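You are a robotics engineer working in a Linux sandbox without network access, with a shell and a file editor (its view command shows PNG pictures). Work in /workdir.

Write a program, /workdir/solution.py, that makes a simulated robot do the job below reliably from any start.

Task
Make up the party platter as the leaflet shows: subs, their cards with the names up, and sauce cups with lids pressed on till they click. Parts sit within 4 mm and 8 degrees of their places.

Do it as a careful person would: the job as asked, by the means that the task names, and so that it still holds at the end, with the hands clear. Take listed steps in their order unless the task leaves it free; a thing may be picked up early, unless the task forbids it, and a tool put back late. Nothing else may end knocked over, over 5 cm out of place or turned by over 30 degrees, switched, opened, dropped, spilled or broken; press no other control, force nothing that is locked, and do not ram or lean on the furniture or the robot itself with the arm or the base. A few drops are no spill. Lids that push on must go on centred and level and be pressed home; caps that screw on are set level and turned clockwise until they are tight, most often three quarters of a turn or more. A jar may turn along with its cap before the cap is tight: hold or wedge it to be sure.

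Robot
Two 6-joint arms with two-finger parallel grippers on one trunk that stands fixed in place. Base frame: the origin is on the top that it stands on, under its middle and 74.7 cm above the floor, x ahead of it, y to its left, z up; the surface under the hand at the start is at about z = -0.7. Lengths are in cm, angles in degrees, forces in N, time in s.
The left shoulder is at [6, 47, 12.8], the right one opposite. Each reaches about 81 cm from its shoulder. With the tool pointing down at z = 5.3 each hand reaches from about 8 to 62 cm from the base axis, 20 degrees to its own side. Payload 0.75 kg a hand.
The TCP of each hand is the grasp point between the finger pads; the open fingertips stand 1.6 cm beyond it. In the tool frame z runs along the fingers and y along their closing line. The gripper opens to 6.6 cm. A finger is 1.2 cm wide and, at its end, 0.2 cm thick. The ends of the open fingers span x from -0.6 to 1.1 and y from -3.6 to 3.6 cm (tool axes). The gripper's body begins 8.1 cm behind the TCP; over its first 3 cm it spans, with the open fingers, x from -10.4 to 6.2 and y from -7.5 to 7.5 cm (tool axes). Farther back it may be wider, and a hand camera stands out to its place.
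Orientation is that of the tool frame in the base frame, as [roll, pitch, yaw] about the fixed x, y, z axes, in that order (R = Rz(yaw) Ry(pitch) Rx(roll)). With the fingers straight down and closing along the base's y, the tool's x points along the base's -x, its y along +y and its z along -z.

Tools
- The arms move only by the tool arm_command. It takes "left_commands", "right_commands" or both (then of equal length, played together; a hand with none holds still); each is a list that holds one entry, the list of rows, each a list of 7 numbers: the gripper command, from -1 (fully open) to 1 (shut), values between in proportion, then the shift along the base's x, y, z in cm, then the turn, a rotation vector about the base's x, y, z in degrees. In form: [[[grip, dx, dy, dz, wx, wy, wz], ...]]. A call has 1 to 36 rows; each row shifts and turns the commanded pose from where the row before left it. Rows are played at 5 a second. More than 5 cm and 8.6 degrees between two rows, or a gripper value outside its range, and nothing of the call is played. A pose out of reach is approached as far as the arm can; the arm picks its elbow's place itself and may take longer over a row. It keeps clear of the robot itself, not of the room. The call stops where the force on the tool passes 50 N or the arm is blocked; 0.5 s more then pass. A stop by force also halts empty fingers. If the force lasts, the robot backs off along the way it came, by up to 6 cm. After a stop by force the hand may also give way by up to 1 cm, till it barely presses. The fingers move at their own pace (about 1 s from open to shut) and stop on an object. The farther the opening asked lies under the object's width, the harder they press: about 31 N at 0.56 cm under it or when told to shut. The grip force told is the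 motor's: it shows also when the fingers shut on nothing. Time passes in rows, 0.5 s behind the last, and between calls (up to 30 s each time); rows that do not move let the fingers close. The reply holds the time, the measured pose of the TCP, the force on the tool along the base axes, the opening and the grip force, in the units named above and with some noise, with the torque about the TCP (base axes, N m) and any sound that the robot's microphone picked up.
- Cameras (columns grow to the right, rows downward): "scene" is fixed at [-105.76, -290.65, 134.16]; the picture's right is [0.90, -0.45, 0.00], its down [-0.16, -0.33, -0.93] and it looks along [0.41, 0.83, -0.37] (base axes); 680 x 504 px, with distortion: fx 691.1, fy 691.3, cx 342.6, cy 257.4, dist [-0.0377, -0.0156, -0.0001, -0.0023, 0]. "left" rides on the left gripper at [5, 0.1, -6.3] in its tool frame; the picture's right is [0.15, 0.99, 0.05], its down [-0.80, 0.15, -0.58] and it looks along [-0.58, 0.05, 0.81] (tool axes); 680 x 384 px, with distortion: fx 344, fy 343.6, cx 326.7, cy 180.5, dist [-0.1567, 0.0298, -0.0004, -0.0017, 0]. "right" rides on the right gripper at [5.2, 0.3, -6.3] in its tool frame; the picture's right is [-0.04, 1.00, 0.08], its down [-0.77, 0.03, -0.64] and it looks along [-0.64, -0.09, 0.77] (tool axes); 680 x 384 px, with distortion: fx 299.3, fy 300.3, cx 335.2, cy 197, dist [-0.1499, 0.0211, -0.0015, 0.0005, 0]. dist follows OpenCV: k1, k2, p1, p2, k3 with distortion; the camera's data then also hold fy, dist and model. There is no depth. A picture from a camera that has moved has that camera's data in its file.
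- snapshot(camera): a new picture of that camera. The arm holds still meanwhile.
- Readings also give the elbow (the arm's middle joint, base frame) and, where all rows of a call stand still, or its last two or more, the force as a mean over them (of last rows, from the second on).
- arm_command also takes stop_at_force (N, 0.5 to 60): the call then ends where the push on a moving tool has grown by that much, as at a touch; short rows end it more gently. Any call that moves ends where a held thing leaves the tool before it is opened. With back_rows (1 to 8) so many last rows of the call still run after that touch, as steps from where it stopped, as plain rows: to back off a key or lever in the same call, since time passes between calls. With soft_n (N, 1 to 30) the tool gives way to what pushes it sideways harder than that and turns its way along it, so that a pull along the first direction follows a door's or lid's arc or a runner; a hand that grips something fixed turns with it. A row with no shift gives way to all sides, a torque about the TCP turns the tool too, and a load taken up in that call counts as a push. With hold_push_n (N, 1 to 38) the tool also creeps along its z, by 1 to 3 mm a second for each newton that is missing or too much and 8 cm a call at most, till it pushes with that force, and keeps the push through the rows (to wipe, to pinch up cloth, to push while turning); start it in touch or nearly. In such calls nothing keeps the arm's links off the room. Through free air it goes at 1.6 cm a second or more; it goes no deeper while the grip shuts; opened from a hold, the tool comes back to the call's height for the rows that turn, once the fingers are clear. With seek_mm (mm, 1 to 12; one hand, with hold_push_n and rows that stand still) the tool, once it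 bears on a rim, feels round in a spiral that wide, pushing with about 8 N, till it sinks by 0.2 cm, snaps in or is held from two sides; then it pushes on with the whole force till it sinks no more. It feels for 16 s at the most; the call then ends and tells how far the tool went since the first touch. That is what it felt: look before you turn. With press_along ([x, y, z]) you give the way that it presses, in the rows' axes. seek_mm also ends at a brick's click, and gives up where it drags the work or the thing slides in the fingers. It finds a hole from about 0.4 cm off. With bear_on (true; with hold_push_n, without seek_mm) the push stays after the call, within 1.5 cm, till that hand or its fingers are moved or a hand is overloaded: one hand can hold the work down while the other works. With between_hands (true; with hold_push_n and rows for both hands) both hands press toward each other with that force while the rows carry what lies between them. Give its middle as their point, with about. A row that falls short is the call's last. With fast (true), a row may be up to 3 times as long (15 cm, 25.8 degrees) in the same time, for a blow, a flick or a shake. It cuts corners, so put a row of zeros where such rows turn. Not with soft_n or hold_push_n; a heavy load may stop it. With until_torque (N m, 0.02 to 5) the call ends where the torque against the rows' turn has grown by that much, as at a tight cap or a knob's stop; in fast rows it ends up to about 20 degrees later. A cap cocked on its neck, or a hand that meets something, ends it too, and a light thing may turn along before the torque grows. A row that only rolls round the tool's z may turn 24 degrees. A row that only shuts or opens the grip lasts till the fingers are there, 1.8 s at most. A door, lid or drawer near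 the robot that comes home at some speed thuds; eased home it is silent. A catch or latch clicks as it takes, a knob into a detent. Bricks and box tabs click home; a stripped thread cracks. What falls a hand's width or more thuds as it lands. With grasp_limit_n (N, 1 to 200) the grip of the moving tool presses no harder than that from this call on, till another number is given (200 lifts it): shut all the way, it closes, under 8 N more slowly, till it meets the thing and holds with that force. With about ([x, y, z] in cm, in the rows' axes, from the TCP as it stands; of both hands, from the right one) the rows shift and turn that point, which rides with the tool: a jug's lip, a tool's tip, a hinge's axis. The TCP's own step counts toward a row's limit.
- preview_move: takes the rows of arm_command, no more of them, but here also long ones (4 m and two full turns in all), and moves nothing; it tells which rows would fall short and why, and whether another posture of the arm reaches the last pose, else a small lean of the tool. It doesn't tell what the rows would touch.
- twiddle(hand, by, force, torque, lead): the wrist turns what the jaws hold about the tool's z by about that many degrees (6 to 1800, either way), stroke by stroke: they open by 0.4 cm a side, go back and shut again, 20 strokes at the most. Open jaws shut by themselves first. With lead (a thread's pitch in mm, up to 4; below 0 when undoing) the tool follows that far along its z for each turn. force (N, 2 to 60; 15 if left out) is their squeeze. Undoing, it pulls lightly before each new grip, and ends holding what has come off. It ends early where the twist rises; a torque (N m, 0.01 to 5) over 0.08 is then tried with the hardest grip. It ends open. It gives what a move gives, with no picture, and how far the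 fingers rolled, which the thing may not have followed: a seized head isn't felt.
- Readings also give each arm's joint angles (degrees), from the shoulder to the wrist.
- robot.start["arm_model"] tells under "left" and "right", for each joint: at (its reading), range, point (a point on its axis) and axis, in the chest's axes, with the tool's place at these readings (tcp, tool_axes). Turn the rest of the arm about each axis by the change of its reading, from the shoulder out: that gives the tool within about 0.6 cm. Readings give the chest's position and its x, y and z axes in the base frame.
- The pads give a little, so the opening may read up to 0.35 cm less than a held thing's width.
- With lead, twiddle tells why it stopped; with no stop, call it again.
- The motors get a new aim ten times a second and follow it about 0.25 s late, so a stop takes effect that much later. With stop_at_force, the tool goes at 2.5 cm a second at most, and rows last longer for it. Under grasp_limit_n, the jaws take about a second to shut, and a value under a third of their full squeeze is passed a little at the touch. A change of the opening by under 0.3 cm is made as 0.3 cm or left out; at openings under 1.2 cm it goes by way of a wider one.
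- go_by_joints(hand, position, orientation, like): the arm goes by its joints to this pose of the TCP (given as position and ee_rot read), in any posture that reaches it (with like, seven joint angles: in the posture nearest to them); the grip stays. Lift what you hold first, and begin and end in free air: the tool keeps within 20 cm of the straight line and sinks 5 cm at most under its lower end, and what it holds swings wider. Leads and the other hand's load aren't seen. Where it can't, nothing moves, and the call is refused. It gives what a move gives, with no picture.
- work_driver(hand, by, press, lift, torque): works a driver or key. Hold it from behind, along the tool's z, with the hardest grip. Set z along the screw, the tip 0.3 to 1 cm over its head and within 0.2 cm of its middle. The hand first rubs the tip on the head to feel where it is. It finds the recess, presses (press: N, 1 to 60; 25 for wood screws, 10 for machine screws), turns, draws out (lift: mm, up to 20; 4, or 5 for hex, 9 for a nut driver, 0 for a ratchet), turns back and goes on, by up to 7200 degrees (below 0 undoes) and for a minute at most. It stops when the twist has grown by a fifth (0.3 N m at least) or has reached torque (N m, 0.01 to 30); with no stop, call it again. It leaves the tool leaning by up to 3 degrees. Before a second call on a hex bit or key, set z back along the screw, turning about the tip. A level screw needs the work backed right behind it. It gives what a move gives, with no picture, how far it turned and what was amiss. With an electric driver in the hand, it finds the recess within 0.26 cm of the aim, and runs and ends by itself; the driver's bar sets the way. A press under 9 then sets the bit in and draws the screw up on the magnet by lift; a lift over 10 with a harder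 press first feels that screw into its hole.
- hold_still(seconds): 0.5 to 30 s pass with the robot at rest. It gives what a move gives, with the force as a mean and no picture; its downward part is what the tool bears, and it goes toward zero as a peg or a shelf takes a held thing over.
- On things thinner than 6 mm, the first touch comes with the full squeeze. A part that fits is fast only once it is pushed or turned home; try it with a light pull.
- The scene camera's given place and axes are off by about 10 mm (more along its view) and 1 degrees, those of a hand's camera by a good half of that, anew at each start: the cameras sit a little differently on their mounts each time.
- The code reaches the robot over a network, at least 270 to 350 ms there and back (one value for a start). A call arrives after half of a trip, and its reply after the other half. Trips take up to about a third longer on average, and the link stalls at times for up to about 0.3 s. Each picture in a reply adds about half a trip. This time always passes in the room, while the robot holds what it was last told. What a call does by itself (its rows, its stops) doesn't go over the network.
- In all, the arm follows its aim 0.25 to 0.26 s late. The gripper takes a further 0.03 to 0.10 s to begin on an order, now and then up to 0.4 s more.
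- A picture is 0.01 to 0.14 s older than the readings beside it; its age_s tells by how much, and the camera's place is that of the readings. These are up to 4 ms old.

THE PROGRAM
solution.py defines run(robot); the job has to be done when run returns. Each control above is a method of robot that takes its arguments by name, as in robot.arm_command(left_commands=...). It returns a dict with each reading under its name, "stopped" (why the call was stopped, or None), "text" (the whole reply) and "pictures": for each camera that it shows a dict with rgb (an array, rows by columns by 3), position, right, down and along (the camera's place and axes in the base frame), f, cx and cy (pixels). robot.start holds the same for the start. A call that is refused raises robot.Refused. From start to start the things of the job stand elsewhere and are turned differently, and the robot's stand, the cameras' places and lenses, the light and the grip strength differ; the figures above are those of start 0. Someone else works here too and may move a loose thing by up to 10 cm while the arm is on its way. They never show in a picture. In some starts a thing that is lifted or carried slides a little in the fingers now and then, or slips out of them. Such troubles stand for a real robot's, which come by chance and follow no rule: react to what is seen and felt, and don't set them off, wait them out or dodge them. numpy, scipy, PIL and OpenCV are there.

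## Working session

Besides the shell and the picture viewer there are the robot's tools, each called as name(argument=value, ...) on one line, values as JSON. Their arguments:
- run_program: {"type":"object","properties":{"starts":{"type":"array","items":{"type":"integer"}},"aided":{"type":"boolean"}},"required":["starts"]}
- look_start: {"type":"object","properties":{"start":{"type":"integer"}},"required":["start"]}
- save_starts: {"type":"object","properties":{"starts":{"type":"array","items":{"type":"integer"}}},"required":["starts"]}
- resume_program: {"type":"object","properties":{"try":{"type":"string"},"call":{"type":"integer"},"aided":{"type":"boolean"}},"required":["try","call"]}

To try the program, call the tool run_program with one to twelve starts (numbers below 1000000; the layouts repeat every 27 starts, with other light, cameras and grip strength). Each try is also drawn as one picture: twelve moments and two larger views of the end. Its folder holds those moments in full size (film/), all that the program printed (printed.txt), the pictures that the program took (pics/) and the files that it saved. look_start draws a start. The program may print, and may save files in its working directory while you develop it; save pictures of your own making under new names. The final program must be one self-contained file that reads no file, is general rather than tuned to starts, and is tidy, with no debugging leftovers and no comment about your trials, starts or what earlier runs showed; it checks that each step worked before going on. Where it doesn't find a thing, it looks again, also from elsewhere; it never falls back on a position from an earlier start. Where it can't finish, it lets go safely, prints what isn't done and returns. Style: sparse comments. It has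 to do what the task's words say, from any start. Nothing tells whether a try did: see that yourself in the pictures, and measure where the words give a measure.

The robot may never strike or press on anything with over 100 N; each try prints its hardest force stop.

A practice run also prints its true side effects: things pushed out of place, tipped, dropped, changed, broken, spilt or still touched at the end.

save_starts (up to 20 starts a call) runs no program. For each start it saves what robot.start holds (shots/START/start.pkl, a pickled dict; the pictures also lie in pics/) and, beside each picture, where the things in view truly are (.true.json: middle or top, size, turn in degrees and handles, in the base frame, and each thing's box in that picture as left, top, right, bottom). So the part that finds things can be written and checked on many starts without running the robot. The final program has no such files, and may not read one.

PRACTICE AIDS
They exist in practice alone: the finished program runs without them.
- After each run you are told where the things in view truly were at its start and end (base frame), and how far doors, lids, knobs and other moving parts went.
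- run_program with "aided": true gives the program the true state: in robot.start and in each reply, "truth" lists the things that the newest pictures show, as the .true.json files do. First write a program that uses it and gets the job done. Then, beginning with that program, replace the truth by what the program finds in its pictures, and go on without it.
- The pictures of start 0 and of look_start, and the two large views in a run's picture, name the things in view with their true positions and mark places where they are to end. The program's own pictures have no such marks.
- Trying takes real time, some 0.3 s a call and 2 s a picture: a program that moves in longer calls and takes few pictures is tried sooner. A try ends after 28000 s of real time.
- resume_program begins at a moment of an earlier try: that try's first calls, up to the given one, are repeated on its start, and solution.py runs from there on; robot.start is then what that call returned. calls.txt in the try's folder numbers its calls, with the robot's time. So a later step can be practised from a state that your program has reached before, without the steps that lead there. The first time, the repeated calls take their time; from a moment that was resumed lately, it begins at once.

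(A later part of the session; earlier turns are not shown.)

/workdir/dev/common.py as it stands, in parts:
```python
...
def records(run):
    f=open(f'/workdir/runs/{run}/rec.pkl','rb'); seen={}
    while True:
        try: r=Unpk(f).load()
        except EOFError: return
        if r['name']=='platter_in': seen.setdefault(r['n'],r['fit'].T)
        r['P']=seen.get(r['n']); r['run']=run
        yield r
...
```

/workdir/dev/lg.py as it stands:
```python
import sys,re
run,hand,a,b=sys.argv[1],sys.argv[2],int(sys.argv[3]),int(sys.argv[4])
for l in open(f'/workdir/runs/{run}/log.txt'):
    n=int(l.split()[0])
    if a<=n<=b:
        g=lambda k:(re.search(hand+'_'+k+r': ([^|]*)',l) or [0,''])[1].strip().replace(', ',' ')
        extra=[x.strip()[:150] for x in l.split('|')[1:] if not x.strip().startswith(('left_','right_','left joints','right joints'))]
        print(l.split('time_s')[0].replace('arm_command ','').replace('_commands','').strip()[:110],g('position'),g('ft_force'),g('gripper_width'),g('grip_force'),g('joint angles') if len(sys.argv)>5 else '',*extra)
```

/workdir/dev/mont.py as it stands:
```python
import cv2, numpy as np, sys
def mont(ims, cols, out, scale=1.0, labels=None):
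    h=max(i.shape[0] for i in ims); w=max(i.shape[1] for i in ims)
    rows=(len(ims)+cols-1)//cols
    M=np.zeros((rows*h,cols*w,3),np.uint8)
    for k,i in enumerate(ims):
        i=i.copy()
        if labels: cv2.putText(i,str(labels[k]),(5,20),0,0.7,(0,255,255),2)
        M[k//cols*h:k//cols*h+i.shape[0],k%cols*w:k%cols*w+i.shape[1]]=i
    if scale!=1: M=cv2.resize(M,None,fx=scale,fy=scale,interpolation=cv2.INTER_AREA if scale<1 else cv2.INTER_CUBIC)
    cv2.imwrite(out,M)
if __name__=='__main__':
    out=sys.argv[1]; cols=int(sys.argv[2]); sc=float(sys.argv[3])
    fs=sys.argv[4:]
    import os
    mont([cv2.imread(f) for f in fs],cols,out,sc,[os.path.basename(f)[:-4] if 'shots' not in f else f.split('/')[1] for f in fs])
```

run_program(starts=[3,4,6,1,11,18,19,91,2,8,16,22], aided=true)

```text
start 3: the program ran to its end; ended at 3221 s after 1714 calls; force stops 2, the hardest at 54 N; side effects: none; picture: runs/030_start3/film.png
truly, at the start (base frame, cm): party platter middle [31.3, 7.6, 0.7], turned 1.0 degrees; ham sub middle [16.4, 35.0, 2.4], turned -107.0 degrees; ham sub middle [33.4, 44.5, 3.6], turned -76.0 degrees; ham card middle [52.2, -12.7, 4.3], turned -88.0 degrees; turkey sub middle [30.5, 25.7, 3.6], turned 4.0 degrees; turkey sub middle [48.9, 53.0, 2.4], turned 127.0 degrees; turkey card middle [47.4, -12.9, 4.3], turned -88.0 degrees; veggie sub middle [56.9, 40.9, 2.4], turned 113.0 degrees; veggie sub middle [27.2, 37.9, 3.6], turned 143.0 degrees; veggie card middle [42.6, -13.1, 4.3], turned 92.0 degrees; marinara sauce cup middle [27.7, -19.1, 1.6], turned -55.0 degrees; garlic sauce cup middle [19.3, -16.1, 1.6], turned -175.0 degrees; pesto sauce cup middle [63.6, -28.1, 1.6], turned -5.0 degrees; honey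 mustard sauce cup middle [37.7, -21.1, 1.6], turned -101.0 degrees; sauce lid middle [18.9, -37.1, 0.3], turned -147.0 degrees; sauce lid middle [11.3, -27.7, 0.3], turned -171.0 degrees
truly, at the end (base frame, cm): party platter middle [31.1, 7.3, 0.7], turned 1.0 degrees; ham sub middle [20.6, 13.4, 2.9], turned -179.0 degrees; ham sub middle [20.6, 5.9, 2.9], turned 1.0 degrees; ham card middle [20.5, 18.8, 4.3], turned 1.0 degrees; turkey sub middle [31.2, 6.1, 2.9], turned 1.0 degrees; turkey sub middle [30.9, 13.6, 2.9], turned -179.0 degrees; turkey card middle [30.9, 18.3, 4.3], turned -179.0 degrees; veggie sub middle [41.5, 13.8, 2.9], turned 1.0 degrees; veggie sub middle [41.6, 6.1, 2.9], turned -179.0 degrees; veggie card middle [41.3, 18.8, 4.3], turned -179.0 degrees; marinara sauce cup middle [19.5, -1.8, 2.1], turned -19.0 degrees; garlic sauce cup middle [27.3, -1.9, 2.1], turned 161.0 degrees; pesto sauce cup middle [35.4, -1.7, 2.1], turned 24.0 degrees; honey mustard sauce cup middle [43.0, -1.7, 2.1], turned -92.0 degrees; sauce lid middle [43.0, -1.7, 3.8], turned 36.0 degrees; sauce lid middle [35.4, -1.8, 3.9], turned 160.0 degrees
The platter is made up.

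start 4: the program ran to its end; ended at 1794 s after 828 calls; force stops 0; side effects: none; picture: runs/030_start4/film.png
truly, at the start (base frame, cm): party platter middle [40.7, -1.1, 0.0], turned 92.0 degrees; ham sub middle [17.3, 23.9, 1.7], turned 143.0 degrees; ham sub middle [45.4, 26.5, 2.9], turned -179.0 degrees; ham card middle [42.8, -29.5, 3.5], turned 102.0 degrees; turkey sub middle [19.3, 37.4, 1.7], turned 65.0 degrees; turkey sub middle [55.2, 33.4, 1.7], turned 17.0 degrees; turkey card middle [52.1, -27.5, 3.5], turned 102.0 degrees; veggie sub middle [35.3, 35.3, 2.9], turned 53.0 degrees; veggie sub middle [35.2, 23.1, 2.9], turned 13.0 degrees; veggie card middle [47.5, -28.5, 3.5], turned 102.0 degrees; marinara sauce cup middle [12.1, -12.7, 0.9], turned -24.0 degrees; garlic sauce cup middle [62.4, -33.4, 0.9], turned 101.0 degrees; pesto sauce cup middle [27.7, -36.4, 0.9], turned 118.0 degrees; sauce lid middle [29.0, -50.0, -0.4], turned -92.0 degrees; sauce lid middle [50.8, -47.3, -0.4], turned 46.0 degrees; sauce lid middle [25.2, -23.7, -0.4], turned -110.0 degrees
truly, at the end (base frame, cm): party platter middle [40.7, -1.2, 0.0], turned 92.0 degrees; ham sub middle [34.8, -11.8, 2.1], turned -88.0 degrees; ham sub middle [42.4, -11.6, 2.1], turned 92.0 degrees; ham card middle [29.9, -12.1, 3.5], turned 92.0 degrees; turkey sub middle [34.6, -1.5, 2.1], turned 92.0 degrees; turkey sub middle [42.0, -1.1, 2.1], turned 92.0 degrees; turkey card middle [29.3, -1.7, 3.5], turned 92.0 degrees; veggie sub middle [34.2, 9.0, 2.1], turned -88.0 degrees; veggie sub middle [41.6, 9.4, 2.1], turned -87.0 degrees; veggie card middle [28.8, 8.7, 3.5], turned -88.0 degrees; marinara sauce cup middle [50.0, -12.7, 1.3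], turned -75.0 degrees; pesto sauce cup middle [49.4, 3.0, 1.3], turned -52.0 degrees; honey mustard sauce cup middle [49.1, 10.8, 1.3], turned -147.0 degrees; sauce lid middle [50.0, -4.8, 3.0], turned 112.0 degrees; sauce lid middle [50.0, -12.7, 3.0], turned 79.0 degrees; sauce lid middle [49.4, 3.0, 3.0], turned 10.0 degrees
The platter is made up.

start 6: the program ran to its end; ended at 833 s after 398 calls; force stops 0; side effects: none; picture: runs/030_start6/film.png
truly, at the start (base frame, cm): party platter middle [40.6, -7.0, 0.4], turned -68.0 degrees; ham sub middle [32.0, 33.4, 3.2], turned 29.0 degrees; ham sub middle [20.2, 31.9, 3.2], turned 152.0 degrees; ham card middle [42.0, -36.5, 3.6], turned -74.0 degrees; turkey sub middle [29.9, 16.4, 3.2], turned -169.0 degrees; turkey sub middle [50.6, 29.7, 2.9], turned 18.0 degrees; turkey card middle [50.3, -34.2, 3.6], turned 106.0 degrees; veggie sub middle [18.0, 6.5, 2.0], turned 126.0 degrees; veggie sub middle [19.8, 21.5, 2.4], turned -93.0 degrees; veggie card middle [46.1, -35.4, 3.6], turned -74.0 degrees; marinara sauce cup middle [24.1, -24.5, 1.3], turned -132.0 degrees; garlic sauce cup middle [16.4, -32.0, 1.3], turned 178.0 degrees; pesto sauce cup middle [37.3, -59.3, 1.3], turned 79.0 degrees; honey mustard sauce cup middle [19.0, -6.0, 1.3], turned -114.0 degrees; sauce lid middle [30.8, -49.0, 0.1], turned 140.0 degrees; sauce lid middle [34.1, -41.8, 0.1], turned 175.0 degrees
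truly, at the end (base frame, cm): party platter middle [40.5, -6.8, 0.4], turned -68.0 degrees; ham sub middle [35.8, 1.5, 2.3], turned -68.0 degrees; ham sub middle [42.0, 4.1, 2.3], turned 113.0 degrees; ham card middle [41.9, -36.6, 3.6], turned -74.0 degrees; turkey sub middle [39.5, -7.3, 2.3], turned 112.0 degrees; turkey sub middle [45.7, -4.8, 2.3], turned -68.0 degrees; turkey card middle [49.9, -3.1, 3.6], turned 112.0 degrees; veggie sub middle [49.1, -13.4, 2.3], turned -68.0 degrees; veggie sub middle [43.0, -15.9, 2.3], turned -67.0 degrees; veggie card middle [46.0, -35.4, 3.6], turned -74.0 degrees; marinara sauce cup middle [24.1, -24.5, 1.3], turned -132.0 degrees; garlic sauce cup middle [16.4, -32.0, 1.3], turned 178.0 degrees; pesto sauce cup middle [37.3, -59.3, 1.3], turned 79.0 degrees; honey mustard sauce cup middle [19.0, -6.0, 1.3], turned -114.0 degrees; sauce lid middle [30.8, -49.0, 0.1], turned 140.0 degrees; sauce lid middle [34.1, -41.8, 0.1], turned 175.0 degrees
Not done: ham card, veggie card, marinara cup, garlic cup, pesto cup, honey mustard cup, lid of the marinara cup, lid of the garlic cup, lid of the pesto cup, lid of the honey mustard cup

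start 1: the program ran to its end; ended at 779 s after 376 calls; force stops 0; side effects: none; picture: runs/030_start1/film.png
truly, at the start (base frame, cm): party platter middle [34.7, 16.3, 0.7], turned -79.0 degrees; ham sub middle [34.0, 43.8, 3.5], turned -124.0 degrees; ham sub middle [24.8, 60.5, 3.5], turned 48.0 degrees; ham card middle [49.8, -8.6, 4.2], turned -83.0 degrees; turkey sub middle [24.0, 43.2, 3.5], turned 97.0 degrees; turkey sub middle [44.7, 48.8, 3.5], turned -38.0 degrees; turkey card middle [45.0, -9.2, 4.2], turned -83.0 degrees; veggie sub middle [44.8, 59.4, 3.5], turned -169.0 degrees; veggie sub middle [15.0, 20.7, 2.3], turned -75.0 degrees; veggie card middle [40.3, -9.7, 4.2], turned 97.0 degrees; marinara sauce cup middle [30.2, -14.1, 1.6], turned 14.0 degrees; garlic sauce cup middle [39.4, -28.4, 1.6], turned -46.0 degrees; honey mustard sauce cup middle [18.6, -13.2, 1.6], turned 174.0 degrees; sauce lid middle [16.2, 2.8, 0.3], turned -47.0 degrees; sauce lid middle [29.4, -27.5, 0.3], turned 7.0 degrees; sauce lid middle [54.4, -30.1, 0.3], turned 43.0 degrees
truly, at the end (base frame, cm): party platter middle [34.7, 16.3, 0.7], turned -79.0 degrees; ham sub middle [38.7, 27.7, 2.8], turned 101.0 degrees; ham sub middle [31.4, 26.4, 2.8], turned -77.0 degrees; ham card middle [44.0, 28.8, 4.2], turned 101.0 degrees; turkey sub middle [33.5, 15.9, 2.8], turned 102.0 degrees; turkey sub middle [40.7, 17.4, 2.8], turned -78.0 degrees; turkey card middle [41.7, -8.6, 4.2], turned -85.0 degrees; veggie sub middle [35.5, 5.8, 2.8], turned 101.0 degrees; veggie sub middle [42.9, 7.3, 2.8], turned -78.0 degrees; veggie card middle [36.8, -9.1, 4.2], turned 95.0 degrees; marinara sauce cup middle [30.2, -14.1, 1.6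], turned 14.0 degrees; garlic sauce cup middle [39.4, -28.4, 1.6], turned -46.0 degrees; pesto sauce cup middle [15.4, -30.4, 1.6], turned 154.0 degrees; honey mustard sauce cup middle [18.6, -13.2, 1.6], turned 174.0 degrees; sauce lid middle [16.2, 2.8, 0.3], turned -47.0 degrees; sauce lid middle [29.4, -27.5, 0.3], turned 7.0 degrees
Not done: turkey card, veggie card, marinara cup, garlic cup, pesto cup, honey mustard cup, lid of the marinara cup, lid of the garlic cup, lid of the pesto cup, lid of the honey mustard cup

start 11: the program ran to its end; ended at 702 s after 331 calls; force stops 0; side effects: none; picture: runs/030_start11/film.png
truly, at the start (base frame, cm): party platter middle [39.0, -8.7, 0.8], turned -88.0 degrees; ham sub middle [13.7, 10.3, 2.9], turned -137.0 degrees; ham sub middle [29.6, 14.2, 3.4], turned 126.0 degrees; ham card middle [42.6, -33.3, 3.9], turned 94.0 degrees; turkey sub middle [30.6, 26.3, 3.4], turned -71.0 degrees; turkey sub middle [55.9, 26.4, 2.4], turned -80.0 degrees; turkey card middle [51.0, -32.7, 3.9], turned 94.0 degrees; veggie sub middle [37.5, 17.2, 3.4], turned 141.0 degrees; veggie sub middle [11.8, 21.9, 2.7], turned -45.0 degrees; veggie card middle [46.8, -33.0, 3.9], turned 94.0 degrees; marinara sauce cup middle [26.6, -44.4, 1.6], turned -146.0 degrees; garlic sauce cup middle [43.7, -55.7, 1.6], turned 12.0 degrees; pesto sauce cup middle [18.0, -5.8, 1.6], turned -123.0 degrees; honey mustard sauce cup middle [26.0, -31.0, 1.6], turned -100.0 degrees; sauce lid middle [34.4, -27.3, 0.4], turned 36.0 degrees; sauce lid middle [32.6, -57.6, 0.4], turned -41.0 degrees
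truly, at the end (base frame, cm): party platter middle [39.0, -8.7, 0.8], turned -88.0 degrees; ham sub middle [44.0, 0.7, 2.6], turned -88.0 degrees; ham sub middle [37.6, 0.5, 2.6], turned 92.0 degrees; ham card middle [42.6, -33.3, 3.9], turned 94.0 degrees; turkey sub middle [44.5, -8.4, 2.6], turned -88.0 degrees; turkey sub middle [9.3, -10.5, 3.8], turned 155.0 degrees; turkey card middle [51.0, -32.7, 3.9], turned 94.0 degrees; veggie sub middle [37.5, 17.2, 3.4], turned 141.0 degrees; veggie sub middle [11.8, 21.9, 2.7], turned -45.0 degrees; veggie card middle [46.8, -33.0, 3.9], turned 94.0 degrees; marinara sauce cup middle [26.6, -44.4, 1.6], turned -146.0 degrees; garlic sauce cup middle [43.7, -55.7, 1.6], turned 12.0 degrees; pesto sauce cup middle [18.0, -5.8, 1.6], turned -123.0 degrees; honey mustard sauce cup middle [26.0, -31.0, 1.6], turned -100.0 degrees; sauce lid middle [34.4, -27.3, 0.4], turned 36.0 degrees; sauce lid middle [32.6, -57.6, 0.4], turned -41.0 degrees
Not done: turkey sub, veggie sub, veggie sub, ham card, turkey card, veggie card, marinara cup, garlic cup, pesto cup, honey mustard cup, lid of the marinara cup, lid of the garlic cup, lid of the pesto cup, lid of the honey mustard cup

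start 18: the program ran to its end; ended at 1522 s after 740 calls; force stops 0; side effects: none; picture: runs/030_start18/film.png
truly, at the start (base frame, cm): party platter middle [38.7, 16.0, 0.7], turned -90.0 degrees; ham sub middle [24.3, 42.0, 3.3], turned 173.0 degrees; ham sub middle [40.2, 41.9, 3.7], turned 120.0 degrees; ham card middle [42.5, -10.2, 4.2], turned -101.0 degrees; turkey sub middle [44.0, 53.4, 3.7], turned 35.0 degrees; turkey sub middle [54.4, 52.8, 3.2], turned 174.0 degrees; turkey card middle [47.2, -11.2, 4.2], turned 79.0 degrees; veggie sub middle [52.8, 41.5, 3.4], turned -65.0 degrees; veggie sub middle [20.9, 51.8, 2.4], turned 118.0 degrees; veggie card middle [52.0, -12.1, 4.2], turned -101.0 degrees; marinara sauce cup middle [42.4, -20.1, 1.6], turned 41.0 degrees; pesto sauce cup middle [32.9, -6.4, 1.6], turned 13.0 degrees; honey mustard sauce cup middle [9.2, -21.1, 1.6], turned -180.0 degrees; sauce lid middle [12.5, -9.0, 0.3], turned -10.0 degrees; sauce lid middle [45.3, -31.0, 0.3], turned -107.0 degrees; sub board middle [39.0, 46.6, 0.4], turned -92.0 degrees
truly, at the end (base frame, cm): party platter middle [38.7, 16.0, 0.7], turned -90.0 degrees; ham sub middle [37.4, 26.5, 2.8], turned 89.0 degrees; ham sub middle [44.9, 26.6, 2.8], turned 90.0 degrees; ham card middle [50.0, 26.5, 4.2], turned -90.0 degrees; turkey sub middle [44.8, 16.1, 2.8], turned -91.0 degrees; turkey sub middle [37.5, 16.1, 2.8], turned 90.0 degrees; turkey card middle [49.8, 16.1, 4.2], turned 90.0 degrees; veggie sub middle [44.7, 5.7, 2.8], turned -91.0 degrees; veggie sub middle [37.2, 5.6, 2.8], turned 90.0 degrees; veggie card middle [50.0, 5.5, 4.2], turned -90.0 degrees; marinara sauce cup middle [29.7, 27.8,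 2.1], turned 129.0 degrees; garlic sauce cup middle [29.6, 20.2, 2.1], turned 129.0 degrees; pesto sauce cup middle [29.5, 12.0, 2.1], turned 30.0 degrees; honey mustard sauce cup middle [29.4, 4.2, 2.1], turned 138.0 degrees; sauce lid middle [29.6, 20.2, 3.8], turned 59.0 degrees; sauce lid middle [29.7, 27.8, 3.8], turned 22.0 degrees
The platter is made up.

start 19: the program ran to its end; ended at 1649 s after 790 calls; force stops 0; side effects: none; picture: runs/030_start19/film.png
truly, at the start (base frame, cm): party platter middle [41.1, 6.1, 0.6], turned -93.0 degrees; ham sub middle [18.7, 22.5, 2.1], turned -45.0 degrees; ham sub middle [42.3, 52.5, 2.1], turned 174.0 degrees; ham card middle [49.1, -20.0, 3.7], turned -84.0 degrees; turkey sub middle [37.5, 39.9, 3.2], turned 172.0 degrees; turkey sub middle [20.4, 41.6, 2.1], turned -124.0 degrees; turkey card middle [44.8, -20.5, 3.7], turned -84.0 degrees; veggie sub middle [49.1, 32.5, 3.2], turned -57.0 degrees; veggie sub middle [31.7, 28.8, 3.2], turned -162.0 degrees; veggie card middle [40.6, -21.0, 3.7], turned 96.0 degrees; marinara sauce cup middle [24.1, -16.2, 1.4], turned 153.0 degrees; garlic sauce cup middle [26.7, -35.5, 1.4], turned 83.0 degrees; pesto sauce cup middle [3.9, -29.6, 1.4], turned 37.0 degrees; honey mustard sauce cup middle [55.7, -28.8, 1.4], turned 102.0 degrees; sauce lid middle [16.1, 4.1, 0.2], turned 56.0 degrees; sauce lid middle [33.0, -13.3, 0.2], turned -158.0 degrees
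truly, at the end (base frame, cm): party platter middle [41.2, 6.1, 0.6], turned -93.0 degrees; ham sub middle [47.2, 15.0, 2.5], turned -93.0 degrees; ham sub middle [40.8, 15.4, 2.5], turned 87.0 degrees; ham card middle [51.7, 14.8, 3.7], turned -93.0 degrees; turkey sub middle [46.6, 5.7, 2.5], turned -94.0 degrees; turkey sub middle [40.1, 6.1, 2.5], turned 87.0 degrees; turkey card middle [51.4, 5.5, 3.7], turned -93.0 degrees; veggie sub middle [39.6, -3.1, 2.5], turned -93.0 degrees; veggie sub middle [46.0, -3.6, 2.5], turned -93.0 degrees; veggie card middle [50.6, -3.9, 3.7], turned -94.0 degrees; marinara sauce cup middle [33.9, 16.9, 1.8], turned -76.0 degrees; garlic sauce cup middle [33.2, 9.9, 1.8], turned -93.0 degrees; pesto sauce cup middle [32.8, 3.0, 1.8], turned -139.0 degrees; sauce lid middle [33.9, 16.9, 3.3], turned 91.0 degrees; sauce lid middle [32.8, 3.0, 3.3], turned -153.0 degrees; sauce lid middle [33.2, 9.9, 3.3], turned -98.0 degrees
The platter is made up.

start 91: the program ran to its end; ended at 908 s after 401 calls; force stops 0; side effects: none; picture: runs/030_start91/film.png
truly, at the start (base frame, cm): party platter middle [38.8, 0.0, 0.6], turned -84.0 degrees; ham sub middle [17.4, 26.7, 2.2], turned 16.0 degrees; ham sub middle [16.6, 17.0, 2.2], turned -52.0 degrees; ham card middle [48.6, -29.4, 4.0], turned 98.0 degrees; turkey sub middle [52.9, 40.3, 3.3], turned 130.0 degrees; turkey sub middle [38.3, 57.6, 2.2], turned -174.0 degrees; turkey card middle [53.2, -28.7, 4.0], turned -82.0 degrees; veggie sub middle [47.9, 26.0, 3.3], turned -102.0 degrees; veggie sub middle [22.7, 41.7, 2.7], turned 104.0 degrees; veggie card middle [57.8, -28.0, 4.0], turned -82.0 degrees; marinara sauce cup middle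 [25.4, -44.5, 1.5], turned -154.0 degrees; garlic sauce cup middle [16.4, 3.6, 1.5], turned 113.0 degrees; pesto sauce cup middle [50.9, -48.6, 1.5], turned 102.0 degrees; honey mustard sauce cup middle [12.6, -11.4, 1.5], turned -173.0 degrees; sauce lid middle [14.3, -20.3, 0.2], turned 98.0 degrees; sauce lid middle [32.1, -58.0, 0.2], turned 115.0 degrees
truly, at the end (base frame, cm): party platter middle [38.8, 0.0, 0.6], turned -84.0 degrees; ham sub middle [36.2, 9.9, 2.6], turned -84.0 degrees; ham sub middle [43.6, 10.7, 2.6], turned -84.0 degrees; ham card middle [48.6, -29.4, 4.0], turned 98.0 degrees; turkey sub middle [44.6, 0.7, 2.6], turned -84.0 degrees; turkey sub middle [22.2, -10.8, 3.8], turned 153.0 degrees; turkey card middle [53.2, -28.7, 4.0], turned -82.0 degrees; veggie sub middle [47.9, 26.0, 3.3], turned -102.0 degrees; veggie sub middle [22.7, 41.7, 2.7], turned 104.0 degrees; veggie card middle [57.8, -28.0, 4.0], turned -82.0 degrees; marinara sauce cup middle [25.4, -44.5, 1.5], turned -154.0 degrees; garlic sauce cup middle [16.4, 3.6, 1.5], turned 113.0 degrees; pesto sauce cup middle [50.9, -48.6, 1.5], turned 102.0 degrees; honey mustard sauce cup middle [12.6, -11.4, 1.5], turned -173.0 degrees; sauce lid middle [14.3, -20.3, 0.2], turned 98.0 degrees; sauce lid middle [32.1, -58.0, 0.2], turned 115.0 degrees
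Not done: turkey sub, veggie sub, veggie sub, ham card, turkey card, veggie card, marinara cup, garlic cup, pesto cup, honey mustard cup, lid of the marinara cup, lid of the garlic cup, lid of the pesto cup, lid of the honey mustard cup

start 2: the program ran to its end; ended at 1733 s after 810 calls; force stops 0; side effects: none; picture: runs/030_start2/film.png
truly, at the start (base frame, cm): party platter middle [35.2, -11.0, 0.2], turned -92.0 degrees; ham sub middle [37.9, 42.0, 1.9], turned 142.0 degrees; ham sub middle [41.0, 27.5, 3.0], turned -11.0 degrees; ham card middle [37.2, -37.0, 3.7], turned 85.0 degrees; turkey sub middle [37.6, 16.7, 3.0], turned -108.0 degrees; turkey sub middle [18.6, 27.7, 2.6], turned -8.0 degrees; turkey card middle [46.6, -37.9, 3.7], turned -95.0 degrees; veggie sub middle [54.9, 21.0, 1.9], turned 4.0 degrees; veggie sub middle [15.3, 9.8, 1.9], turned -148.0 degrees; veggie card middle [41.9, -37.5, 3.7], turned 85.0 degrees; marinara sauce cup middle [12.2, -27.5, 1.1], turned 173.0 degrees; garlic sauce cup middle [26.6, -43.7, 1.1], turned 71.0 degrees; pesto sauce cup middle [12.2, -7.5, 1.1], turned 149.0 degrees; honey mustard sauce cup middle [19.0, -50.5, 1.1], turned 94.0 degrees; sauce lid middle [25.0, -61.9, -0.2], turned -91.0 degrees; sauce lid middle [27.7, -33.6, -0.2], turned 26.0 degrees
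truly, at the end (base frame, cm): party platter middle [35.3, -11.0, 0.2], turned -92.0 degrees; ham sub middle [34.5, -0.9, 2.3], turned 88.0 degrees; ham sub middle [41.9, -1.1, 2.3], turned -92.0 degrees; ham card middle [46.8, -1.3, 3.7], turned -92.0 degrees; turkey sub middle [41.4, -11.4, 2.3], turned -93.0 degrees; turkey sub middle [34.1, -11.2, 2.3], turned 88.0 degrees; turkey card middle [46.4, -11.5, 3.7], turned -92.0 degrees; veggie sub middle [33.9, -21.2, 2.3], turned -92.0 degrees; veggie sub middle [41.0, -21.5, 2.3], turned -92.0 degrees; veggie card middle [45.9, -21.6, 3.7], turned 87.0 degrees; marinara sauce cup middle [27.0, 0.5, 2.4], turned 124.0 degrees; garlic sauce cup middle [26.6, -7.0, 1.5], turned 91.0 degrees; pesto sauce cup middle [26.4, -14.6, 1.5], turned 101.0 degrees; honey mustard sauce cup middle [26.1, -22.3, 1.5], turned -55.0 degrees; sauce lid middle [26.6, -7.0, 3.2], turned -3.0 degrees; sauce lid middle [30.2, 6.2, 1.1], turned 143.0 degrees
Not done: lid of the honey mustard cup

start 8: the program ran to its end; ended at 1320 s after 631 calls; force stops 0; side effects: none; picture: runs/030_start8/film.png
truly, at the start (base frame, cm): party platter middle [37.7, 7.9, 0.8], turned -89.0 degrees; ham sub middle [33.0, 30.4, 3.5], turned 71.0 degrees; ham sub middle [16.7, 30.0, 3.0], turned 142.0 degrees; ham card middle [43.1, -15.9, 4.1], turned 114.0 degrees; turkey sub middle [24.0, 30.6, 3.5], turned 93.0 degrees; turkey sub middle [48.4, 47.8, 2.4], turned 143.0 degrees; turkey card middle [39.0, -17.7, 4.1], turned -66.0 degrees; veggie sub middle [43.5, 31.5, 3.5], turned -158.0 degrees; veggie sub middle [33.5, 50.5, 3.3], turned 114.0 degrees; veggie card middle [47.2, -14.1, 4.1], turned -66.0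 degrees; marinara sauce cup middle [17.0, 4.7, 1.7], turned -73.0 degrees; garlic sauce cup middle [56.1, -37.0, 1.7], turned -51.0 degrees; pesto sauce cup middle [49.2, -31.2, 1.7], turned -19.0 degrees; honey mustard sauce cup middle [33.1, -28.6, 1.7], turned -180.0 degrees; sauce lid middle [19.4, -10.1, 0.4], turned -30.0 degrees; sauce lid middle [24.2, -24.8, 0.4], turned 113.0 degrees
truly, at the end (base frame, cm): party platter middle [37.6, 7.8, 0.8], turned -89.0 degrees; ham sub middle [43.2, 17.7, 2.8], turned 92.0 degrees; ham sub middle [36.2, 17.7, 2.8], turned 91.0 degrees; ham card middle [48.0, 17.9, 4.1], turned 91.0 degrees; turkey sub middle [36.5, 7.9, 2.8], turned 92.0 degrees; turkey sub middle [43.4, 8.1, 2.8], turned 92.0 degrees; turkey card middle [48.1, 8.1, 4.1], turned -89.0 degrees; veggie sub middle [36.8, -1.9, 2.8], turned 91.0 degrees; veggie sub middle [43.5, -1.7, 2.8], turned -89.0 degrees; veggie card middle [48.1, -1.6, 4.1], turned -89.0 degrees; marinara sauce cup middle [28.9, 18.9, 2.1], turned -19.0 degrees; garlic sauce cup middle [29.2, 11.3, 2.1], turned -124.0 degrees; pesto sauce cup middle [29.3, 3.8, 2.1], turned 5.0 degrees; honey mustard sauce cup middle [29.6, -3.3, 2.1], turned -165.0 degrees; sauce lid middle [29.6, -3.3, 3.6], turned 7.0 degrees; sauce lid middle [28.9, 18.9, 3.6], turned 8.0 degrees
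The platter is made up.

start 16: the program ran to its end; ended at 1593 s after 756 calls; force stops 0; side effects: none; picture: runs/030_start16/film.png
truly, at the start (base frame, cm): party platter middle [31.2, -19.5, 0.4], turned -175.0 degrees; ham sub middle [13.3, 7.2, 2.0], turned -101.0 degrees; ham sub middle [18.5, 25.6, 3.2], turned -117.0 degrees; ham card middle [50.4, -34.5, 3.6], turned 109.0 degrees; turkey sub middle [28.0, 21.2, 3.2], turned 23.0 degrees; turkey sub middle [34.1, 29.4, 3.2], turned -129.0 degrees; turkey card middle [42.2, -37.4, 3.6], turned 109.0 degrees; veggie sub middle [39.8, 12.3, 3.2], turned -97.0 degrees; veggie sub middle [31.0, 9.2, 3.2], turned -160.0 degrees; veggie card middle [46.3, -36.0, 3.6], turned 109.0 degrees; marinara sauce cup middle [37.1, -55.3, 1.3], turned -98.0 degrees; garlic sauce cup middle [44.5, -59.8, 1.3], turned 75.0 degrees; pesto sauce cup middle [30.6, -37.9, 1.3], turned 17.0 degrees; honey mustard sauce cup middle [47.7, -49.6, 1.3], turned -54.0 degrees; sauce lid middle [32.8, -63.3, 0.1], turned 78.0 degrees; sauce lid middle [59.0, -64.0, 0.1], turned -71.0 degrees
truly, at the end (base frame, cm): party platter middle [31.3, -19.5, 0.4], turned -175.0 degrees; ham sub middle [40.5, -17.5, 2.4], turned -175.0 degrees; ham sub middle [41.0, -24.3, 2.4], turned -175.0 degrees; ham card middle [41.7, -28.9, 3.6], turned -175.0 degrees; turkey sub middle [31.1, -18.3, 2.4], turned -175.0 degrees; turkey sub middle [31.7, -25.1, 2.4], turned 5.0 degrees; turkey card middle [32.1, -29.7, 3.6], turned -175.0 degrees; veggie sub middle [22.3, -25.9, 2.4], turned -175.0 degrees; veggie sub middle [21.7, -19.2, 2.4], turned 5.0 degrees; veggie card middle [22.7, -30.5, 3.6], turned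 -175.0 degrees; marinara sauce cup middle [41.3, -10.5, 1.7], turned -10.0 degrees; garlic sauce cup middle [34.2, -11.2, 1.7], turned 147.0 degrees; pesto sauce cup middle [26.9, -11.8, 1.7], turned 29.0 degrees; honey mustard sauce cup middle [19.9, -12.0, 1.7], turned -5.0 degrees; sauce lid middle [41.3, -10.5, 3.2], turned 154.0 degrees; sauce lid middle [34.2, -11.2, 3.2], turned 65.0 degrees
The platter is made up.

start 22: the program ran to its end; ended at 496 s after 219 calls; force stops 0; side effects: none; picture: runs/030_start22/film.png
truly, at the start (base frame, cm): party platter middle [42.2, 10.8, 0.0], turned -97.0 degrees; ham sub middle [22.2, 24.4, 1.4], turned 175.0 degrees; ham sub middle [36.5, 71.5, 1.6], turned 14.0 degrees; ham card middle [35.7, -9.5, 3.1], turned -114.0 degrees; turkey sub middle [27.4, 43.9, 2.7], turned -5.0 degrees; turkey sub middle [58.0, 48.1, 1.4], turned -25.0 degrees; turkey card middle [39.5, -11.2, 3.1], turned -114.0 degrees; veggie sub middle [47.8, 40.4, 2.7], turned 74.0 degrees; veggie sub middle [33.8, 35.9, 2.7], turned -85.0 degrees; veggie card middle [43.3, -12.9, 3.1], turned 66.0 degrees; marinara sauce cup middle [20.4, 2.4, 0.8], turned -150.0 degrees; garlic sauce cup middle [36.0, -18.8, 0.8], turned 63.0 degrees; pesto sauce cup middle [43.7, -26.7, 0.8], turned 21.0 degrees; honey mustard sauce cup middle [60.2, -18.3, 0.8], turned 49.0 degrees; sauce lid middle [18.2, -17.7, -0.4], turned 41.0 degrees; sauce lid middle [36.7, -34.9, -0.4], turned -117.0 degrees
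truly, at the end (base frame, cm): party platter middle [42.2, 10.8, 0.0], turned -97.0 degrees; ham sub middle [48.6, 19.2, 1.8], turned 84.0 degrees; ham sub middle [16.1, -10.6, 1.4], turned -69.0 degrees; ham card middle [35.7, -9.5, 3.1], turned -114.0 degrees; turkey sub middle [27.4, 43.9, 2.7], turned -5.0 degrees; turkey sub middle [58.0, 48.1, 1.4], turned -25.0 degrees; turkey card middle [39.5, -11.2, 3.1], turned -114.0 degrees; veggie sub middle [47.8, 40.4, 2.7], turned 74.0 degrees; veggie sub middle [33.8, 35.9, 2.7], turned -85.0 degrees; veggie card middle [43.3, -12.9, 3.1], turned 66.0 degrees; marinara sauce cup middle [20.4, 2.4, 0.8], turned -150.0 degrees; garlic sauce cup middle [36.0, -18.8, 0.8], turned 63.0 degrees; honey mustard sauce cup middle [60.2, -18.3, 0.8], turned 49.0 degrees; sauce lid middle [18.2, -17.7, -0.4], turned 41.0 degrees; sauce lid middle [36.7, -34.9, -0.4], turned -117.0 degrees; sauce lid middle [18.4, -30.2, -0.4], turned 142.0 degrees
Not done: ham sub, turkey sub, turkey sub, veggie sub, veggie sub, ham card, turkey card, veggie card, marinara cup, garlic cup, pesto cup, honey mustard cup, lid of the marinara cup, lid of the garlic cup, lid of the pesto cup, lid of the honey mustard cup
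```

```bash
cd /workdir; cat > dev/sum.sh <<'E'
#!/bin/bash
cd /workdir/runs
for d in $(ls -d $1* | sort -V); do echo "## $d $(grep -c OFF $d/out.txt) off; $(grep -E '^scale|^DONE' $d/out.txt | tr '\n' ' ')"; awk '/^[0-9]+ /{n=$1} /^Trying/{sub(/Trying again: (the )?/,""); print n, $0; next} /find_|look_round|!!|FINAL|Error|Stopping|clicked, but/{print}' $d/out.txt | cut -c1-${2:-150} | uniq -f1 | head -${3:-8} | tr '\n' ';'; echo; done
E
dev/sum.sh 030 150 9
```

```text
## 030_start1 0 off; scale 1.015 17 parts DONE 376 778.9 745 41 
317 find_again ;327 look_round ;Stopping: the turkey card is nowhere to be seen;FINAL su1.0 su0.8 su1.1 su1.7 su1.7 su0.7 ca1.8/t4 ca273.8 ca205.0/t5 cu408.6 cu490.0 cu425.7 cu186.9 li245.3 li179.7 li130.0 li118.5;
## 030_start2 2 off; scale 0.989 17 parts DONE 810 1732.5 1689 69 
186   !! None  True;544 honey mustard cup can't be put down as it is held;553 find_again ;596   !! stopped in row 29 (right hand): the held thing left the tool; the commanded pose is now the measured one  ;596 stopped in row 29 (right hand): the held thing left the tool; the commanded pose is now the measured one;597 find_again ;606 look_round ;752 find_again ;761 look_round ;
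## 030_start3 49 off; scale 1.014 17 parts DONE 1714 3221.1 3754 76 
740 veggie card doesn't go into its slot;1096   !! stopped in row 6 (left hand): the force on the tool passed its limit at 54 N (the readings are from after the stop); the commanded pose is n;1096 stopped in row 6 (left hand): the force on the tool passed its limit at 54 N (the readings are from after the stop); the commanded pose is now th;1115   !! None  True;1115 out of reach;1353   !! stopped in row 5 (left hand): the force on the tool passed its limit at 51 N (the readings are from after the stop); the commanded pose is n;1353 stopped in row 5 (left hand): the force on the tool passed its limit at 51 N (the readings are from after the stop); the commanded pose is now th;1372 veggie card can't be put down as it is held;1549   !! stopped in row 6 (right hand): the held thing left the tool; the commanded pose is now the measured one  ;
## 030_start4 6 off; scale 1.008 17 parts DONE 828 1793.5 1639 68 
571   !! None  True;571 out of reach;574   !! None  True;574 out of reach;576   !! None  True;576 out of reach;578   !! None  True;578 out of reach;580   !! None  True;
## 030_start6 1 off; scale 0.913 17 parts DONE 398 833.2 838 43 
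232 fingers don't get round the veggie sub;375 there is no way to take the veggie card;Stopping: the veggie card couldn't be put in place;FINAL su1.5 su1.0 su0.9 su1.0 su1.0 su0.8 ca426.0 ca1.3 ca248.4 cu250.0 cu296.3 cu462.4 cu225.9 li421.5 li353.3 li286.4 li222.3;
## 030_start8 0 off; scale 0.944 17 parts DONE 631 1319.7 1265 51 
542 find_again ;FINAL su0.7 su1.9 su2.1 su1.5 su1.4 su2.3 ca1.8 ca1.2 ca2.5/t5 cu2.3 cu1.1 cu1.9 cu2.6 li2.3 li75.8 li72.9 li2.6;
## 030_start11 0 off; scale 0.893 17 parts DONE 331 702.2 698 45 
250 find_again ;258 look_round ;274 find_again ;282 look_round ;Stopping: the turkey sub is nowhere to be seen;FINAL su1.1 su0.6 su1.3 su66.4 su356.6 su351.5 ca346.9 ca244.3 ca156.4 cu460.3 cu518.0 cu147.3 cu127.8 li289.9 li220.8 li152.0 li84.5;
## 030_start16 0 off; scale 0.918 17 parts DONE 756 1593.1 1498 63 
390 veggie card doesn't sit right;423 turkey card doesn't sit right;FINAL su2.3 su1.3 su0.9 su1.1 su0.5 su0.7 ca0.8 ca0.9 ca0.7 cu1.2 cu2.0 cu2.1 cu2.6 li1.2 li2.0 li71.9 li143.4;
## 030_start18 2 off; scale 1.016 17 parts DONE 740 1521.8 1468 64 
257   !! None  True;262 out of reach;729 there is no way to take the veggie sub;FINAL su1.2 su0.2 su1.3 su1.3 su2.6 su2.3 ca0.5 ca2.6/t4 ca0.5 cu1.1 cu2.4 cu1.2 cu2.2 li1.1 li2.4 li1.2 li78.7;
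## 030_start19 1 off; scale 0.899 17 parts DONE 790 1649.2 1611 54 
FINAL su0.9 su2.5 su1.3 su0.7 su2.4 su0.2 ca0.4 ca1.9/t5 ca2.5 cu2.1 cu1.9 cu1.9 cu1.2 li2.1 li69.0 li1.9 li69.7;
## 030_start22 0 off; scale 0.884 17 parts DONE 219 495.4 513 45 
133 find_again ;163 ham sub isn't between the fingers;198 ham sub doesn't show in the hand;210 ham sub isn't between the fingers;Stopping: the ham sub couldn't be put in place;FINAL su0.6 su64.5 su393.1 su356.9 su370.4 su345.8 ca331.0 ca242.6 ca154.3 cu248.2 cu340.1 cu363.8 cu335.8 li433.7 li368.2 li304.3 li243.0;
## 030_start91 0 off; scale 0.979 17 parts DONE 401 908.0 839 56 
218 find_again ;227 look_round ;243 find_again ;252 look_round ;268 find_again ;277 look_round ;293 find_again ;302 look_round ;318 find_again ;
```

```bash
cd /workdir && cat > dev/o.sh <<'E'
#!/bin/bash
# o.sh RUN from to [grep -v pattern]
awk -v a=$2 -v b=$3 '/^[0-9]+ /{n=$1} n+0>=a && n+0<=b' /workdir/runs/$1/out.txt | grep -vE "${4:-zzzz}" | sed -E 's/ +/ /g; s/\[ /[/g; s/ \]/]/g; s/([ [-])0\./\1./g' | cut -c1-150
E
chmod +x dev/o.sh; dev/o.sh 030_start1 280 318 platter_in; echo; dev/o.sh 030_start6 222 232;  dev/o.sh 030_start6 372 378; echo; dev/o.sh 030_start8 538 548
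```

```text
281 confirm veggie sub l 2 76 .88 [.06 .13 -.11 .12 .77 -.16] | err [.06 .14 .] yaw 0 tilt 1/0
281 make_leg == ham card left cost 4.6 last True at [49.48 -8.81 3.99] lean 45 t 546.7
284 confirm ham card l 1 77 1.0 [-.03 .07 .02 .21 .48 .12] | err [-.01 -.01 .02] yaw -0 tilt 0/0
288 confirm ham card l 1 164 .87 [-.02 .01 .03 .07 -.06 .04] | err [-.03 . .05] yaw -0 tilt 0/0
291 move 6 [.02 -.05 .08 -.47 -.09 .16] F [-8. 9. -.] 
297 check_hold ham card l 1 87 .94 [.08 .08 -.11 .44 -.86 -.25] | err [.14 .18 .05] yaw -0 tilt 1/0
301 move 6 [-.02 -.02 .44 .19 -.12 -.03] F [-1. -1. 6.] 
305 move 6 [.01 .06 .12 .05 .16 -.2] F [-. 1. 2.] 
306 move 13 [.06 .22 .06 .47 .06 .33] F [7. -5. -1.] 
307 move 4 [.01 .08 .12 .04 -.13 .11] F [7. -6. -1.] 
309 check_hold ham card l 1 72 .97 [.05 .1 -.04 2.21 -.54 .28] | err [.21 .26 -.05] yaw -0 tilt 2/1
309 release w .16
314 confirm ham card l 1 93 .95 [.19 -.02 -.11 -.04 3.44 -.37] | err [.03 .07 .02] yaw -0 tilt 3/4
314 make_leg == turkey card left cost 3.4 last True at [44.69 -9.36 3.99] lean 36 t 620.0
317 confirm turkey card l 6 0 .0 [. . . . . .] | err [3.33 -.63 .] yaw 2 tilt 0/2
317 find_again 

222 platter_in l 7 176 1.0 [.04 .07 .03 .03 .21 -.15] | err [.06 .02 .03] yaw 1 tilt 0/0
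222 platter_in r 7 247 .94 [.13 .19 .09 .02 .3 -.26] | err [.16 .14 .09] yaw 1 tilt 0/0
222 confirm turkey sub l 2 74 .93 [.11 .02 -.08 -.87 .61 .02] | err [-.03 -.08 .] yaw 1 tilt 1/0
222 make_leg == veggie sub right cost .6 last True at [17.97 6.68 1.85] lean 0 t 433.6
225 confirm veggie sub r 1 53 .98 [-.08 -.08 .14 -2.06 3. .03] | err [-.33 -.52 .09] yaw 1 tilt 4/0
227 confirm veggie sub r 1 92 1.0 [.03 .03 -.07 -.06 .98 .11] | err [-.31 -.49 .02] yaw 1 tilt 5/0
230 move OFF 1 [.15 .39 .91 1.01 -.33 -.03] F [-1. -4. -1.] 
232 move 10 [.05 .16 .49 .64 -.25 .05] F [1. 1. 2.] 
Trying again: the fingers don't get round the veggie sub
232 make_leg == veggie sub right cost 1.0 last True at [17.92 6.63 1.91] lean 5 t 461.5
375 confirm veggie card l 6 65 .84 [.19 -.46 -.04 .09 -.03 .13] | err [.87 -.4 -.14] yaw 1 tilt 0/0
Trying again: there is no way to take the veggie card
375 make_leg == veggie card left cost inf last True at [47.1 -35.19 3.35] lean 45 t 791.4
377 confirm veggie card l 1 70 .91 [.13 .11 .01 -.01 -.47 -.15] | err [1. -.29 -.13] yaw 1 tilt 0/0
Trying again: there is no way to take the veggie card
377 make_leg == veggie card left cost inf last True at [47.23 -35.07 3.36] lean 45 t 794.9

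538 None snap 
538 move 1 [-.22 -.41 -.52 -1.24 .78 -.08] F [3. 5. 25.] 39
539 make_leg == lid of the pesto cup right cost 1.0 last True at [10. -29.72 .36] lean 9 t 1103.4
542 confirm sauce lid r 2 0 .0 [. . . . . .] 
542 find_again 
546 make_leg == lid of the pesto cup right cost 1.5 last True at [61.93 -26.77 .28] lean 9 t 1122.9
548 confirm sauce lid r 1 95 .99 [.03 .03 .07 -.06 . -.] 
```

```bash
cd /workdir/dev && cat > tr.py <<'E'
from common import *
run,name=sys.argv[1:3]; last={}
for r in records(run):
    if len(sys.argv)>3 and not int(sys.argv[3])<=r['n']<=int(sys.argv[4]): continue
    for t in r['truth']:
        if name in t['name']:
            k=(t['name'],*np.round(t['centre'],1),round(t['yaw']),t['tilt'])
            if k not in last: last[k]=[r['n'],r['n']]
            last[k][1]=r['n']
for k,v in last.items(): print(*v,*k)
E
python3 tr.py 030_start1 "turkey card"; python3 tr.py 030_start8 lid 0 560; python3 lg.py 030_start1 left 291 295 | sed 's/head pan.*//'; ls ../runs/030_start6/ov/ | grep -E "03[4-7].*conf" | tr '\n' ' '; cd ..; dev/o.sh 030_start6 340 374 "platter_in|move" | head -8;  python3 dev/mont.py /tmp/m.png 2 0.9 runs/030_start6/ov/037{5,7}_confirm.jpg
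```

```text
111 288 turkey card 45.0 -9.2 4.2 -83 0
297 317 turkey card 41.7 -8.6 4.2 -85 2
111 507 sauce lid 24.2 -24.8 0.4 113 0
111 395 sauce lid 62.1 -26.7 0.4 23 0
113 471 sauce lid 19.4 -10.1 0.4 -30 0
156 505 sauce lid 10.2 -29.8 0.4 -61 0
480 480 sauce lid 29.0 18.9 5.6 9 0
505 550 sauce lid 28.9 18.9 3.6 8 0
518 518 sauce lid 29.2 11.3 5.6 -28 0
542 542 sauce lid 17.9 -36.2 0.4 -55 0
548 550 sauce lid 29.2 11.3 3.6 -29 0
291 {'left': (8, 0.32)} None [49.1 -6.61 7.1] [-8.7 8.8 0.3] 2.18 0.0 
292 {'left': (4, 1.0), 'grasp_limit_n': 200} None [49.11 -6.58 7.07] [-7.7 9.0 0.9] 0.16 28.0 
293 {'left': (5, 1.0)} None [49.15 -6.57 9.54] [-0.6 1.2 -4.2] 0.16 28.6 
294 {'left': (35, 1.0)} None [44.32 26.08 9.86] [1.8 -1.2 1.3] 0.16 28.4 
295 {'right': (24, -1.0)} None [44.31 26.09 9.85] [1.7 -2.4 1.8] 0.16 28.1 
0370_confirm.jpg 0371_confirm.jpg 0375_confirm.jpg 0377_confirm.jpg 0379_confirm.jpg 346 check_hold turkey card l 1 101 .94 [-.05 . .07 .12 .61 -.32] | err [-.08 .07 .07] yaw 1 tilt 1/0
366 check_hold turkey card l 1 95 .97 [-.06 -.04 . -.84 1. .03] | err [-.12 -.01 .11] yaw 1 tilt 1/0
366 release w .11
371 confirm turkey card l 1 170 .96 [-.25 .04 -.01 -.11 -.54 .5] | err [-.15 .06 .05] yaw 1 tilt 1/2
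371 make_leg == veggie card left cost inf last True at [46.91 -34.72 3.39] lean 45 t 776.0
```

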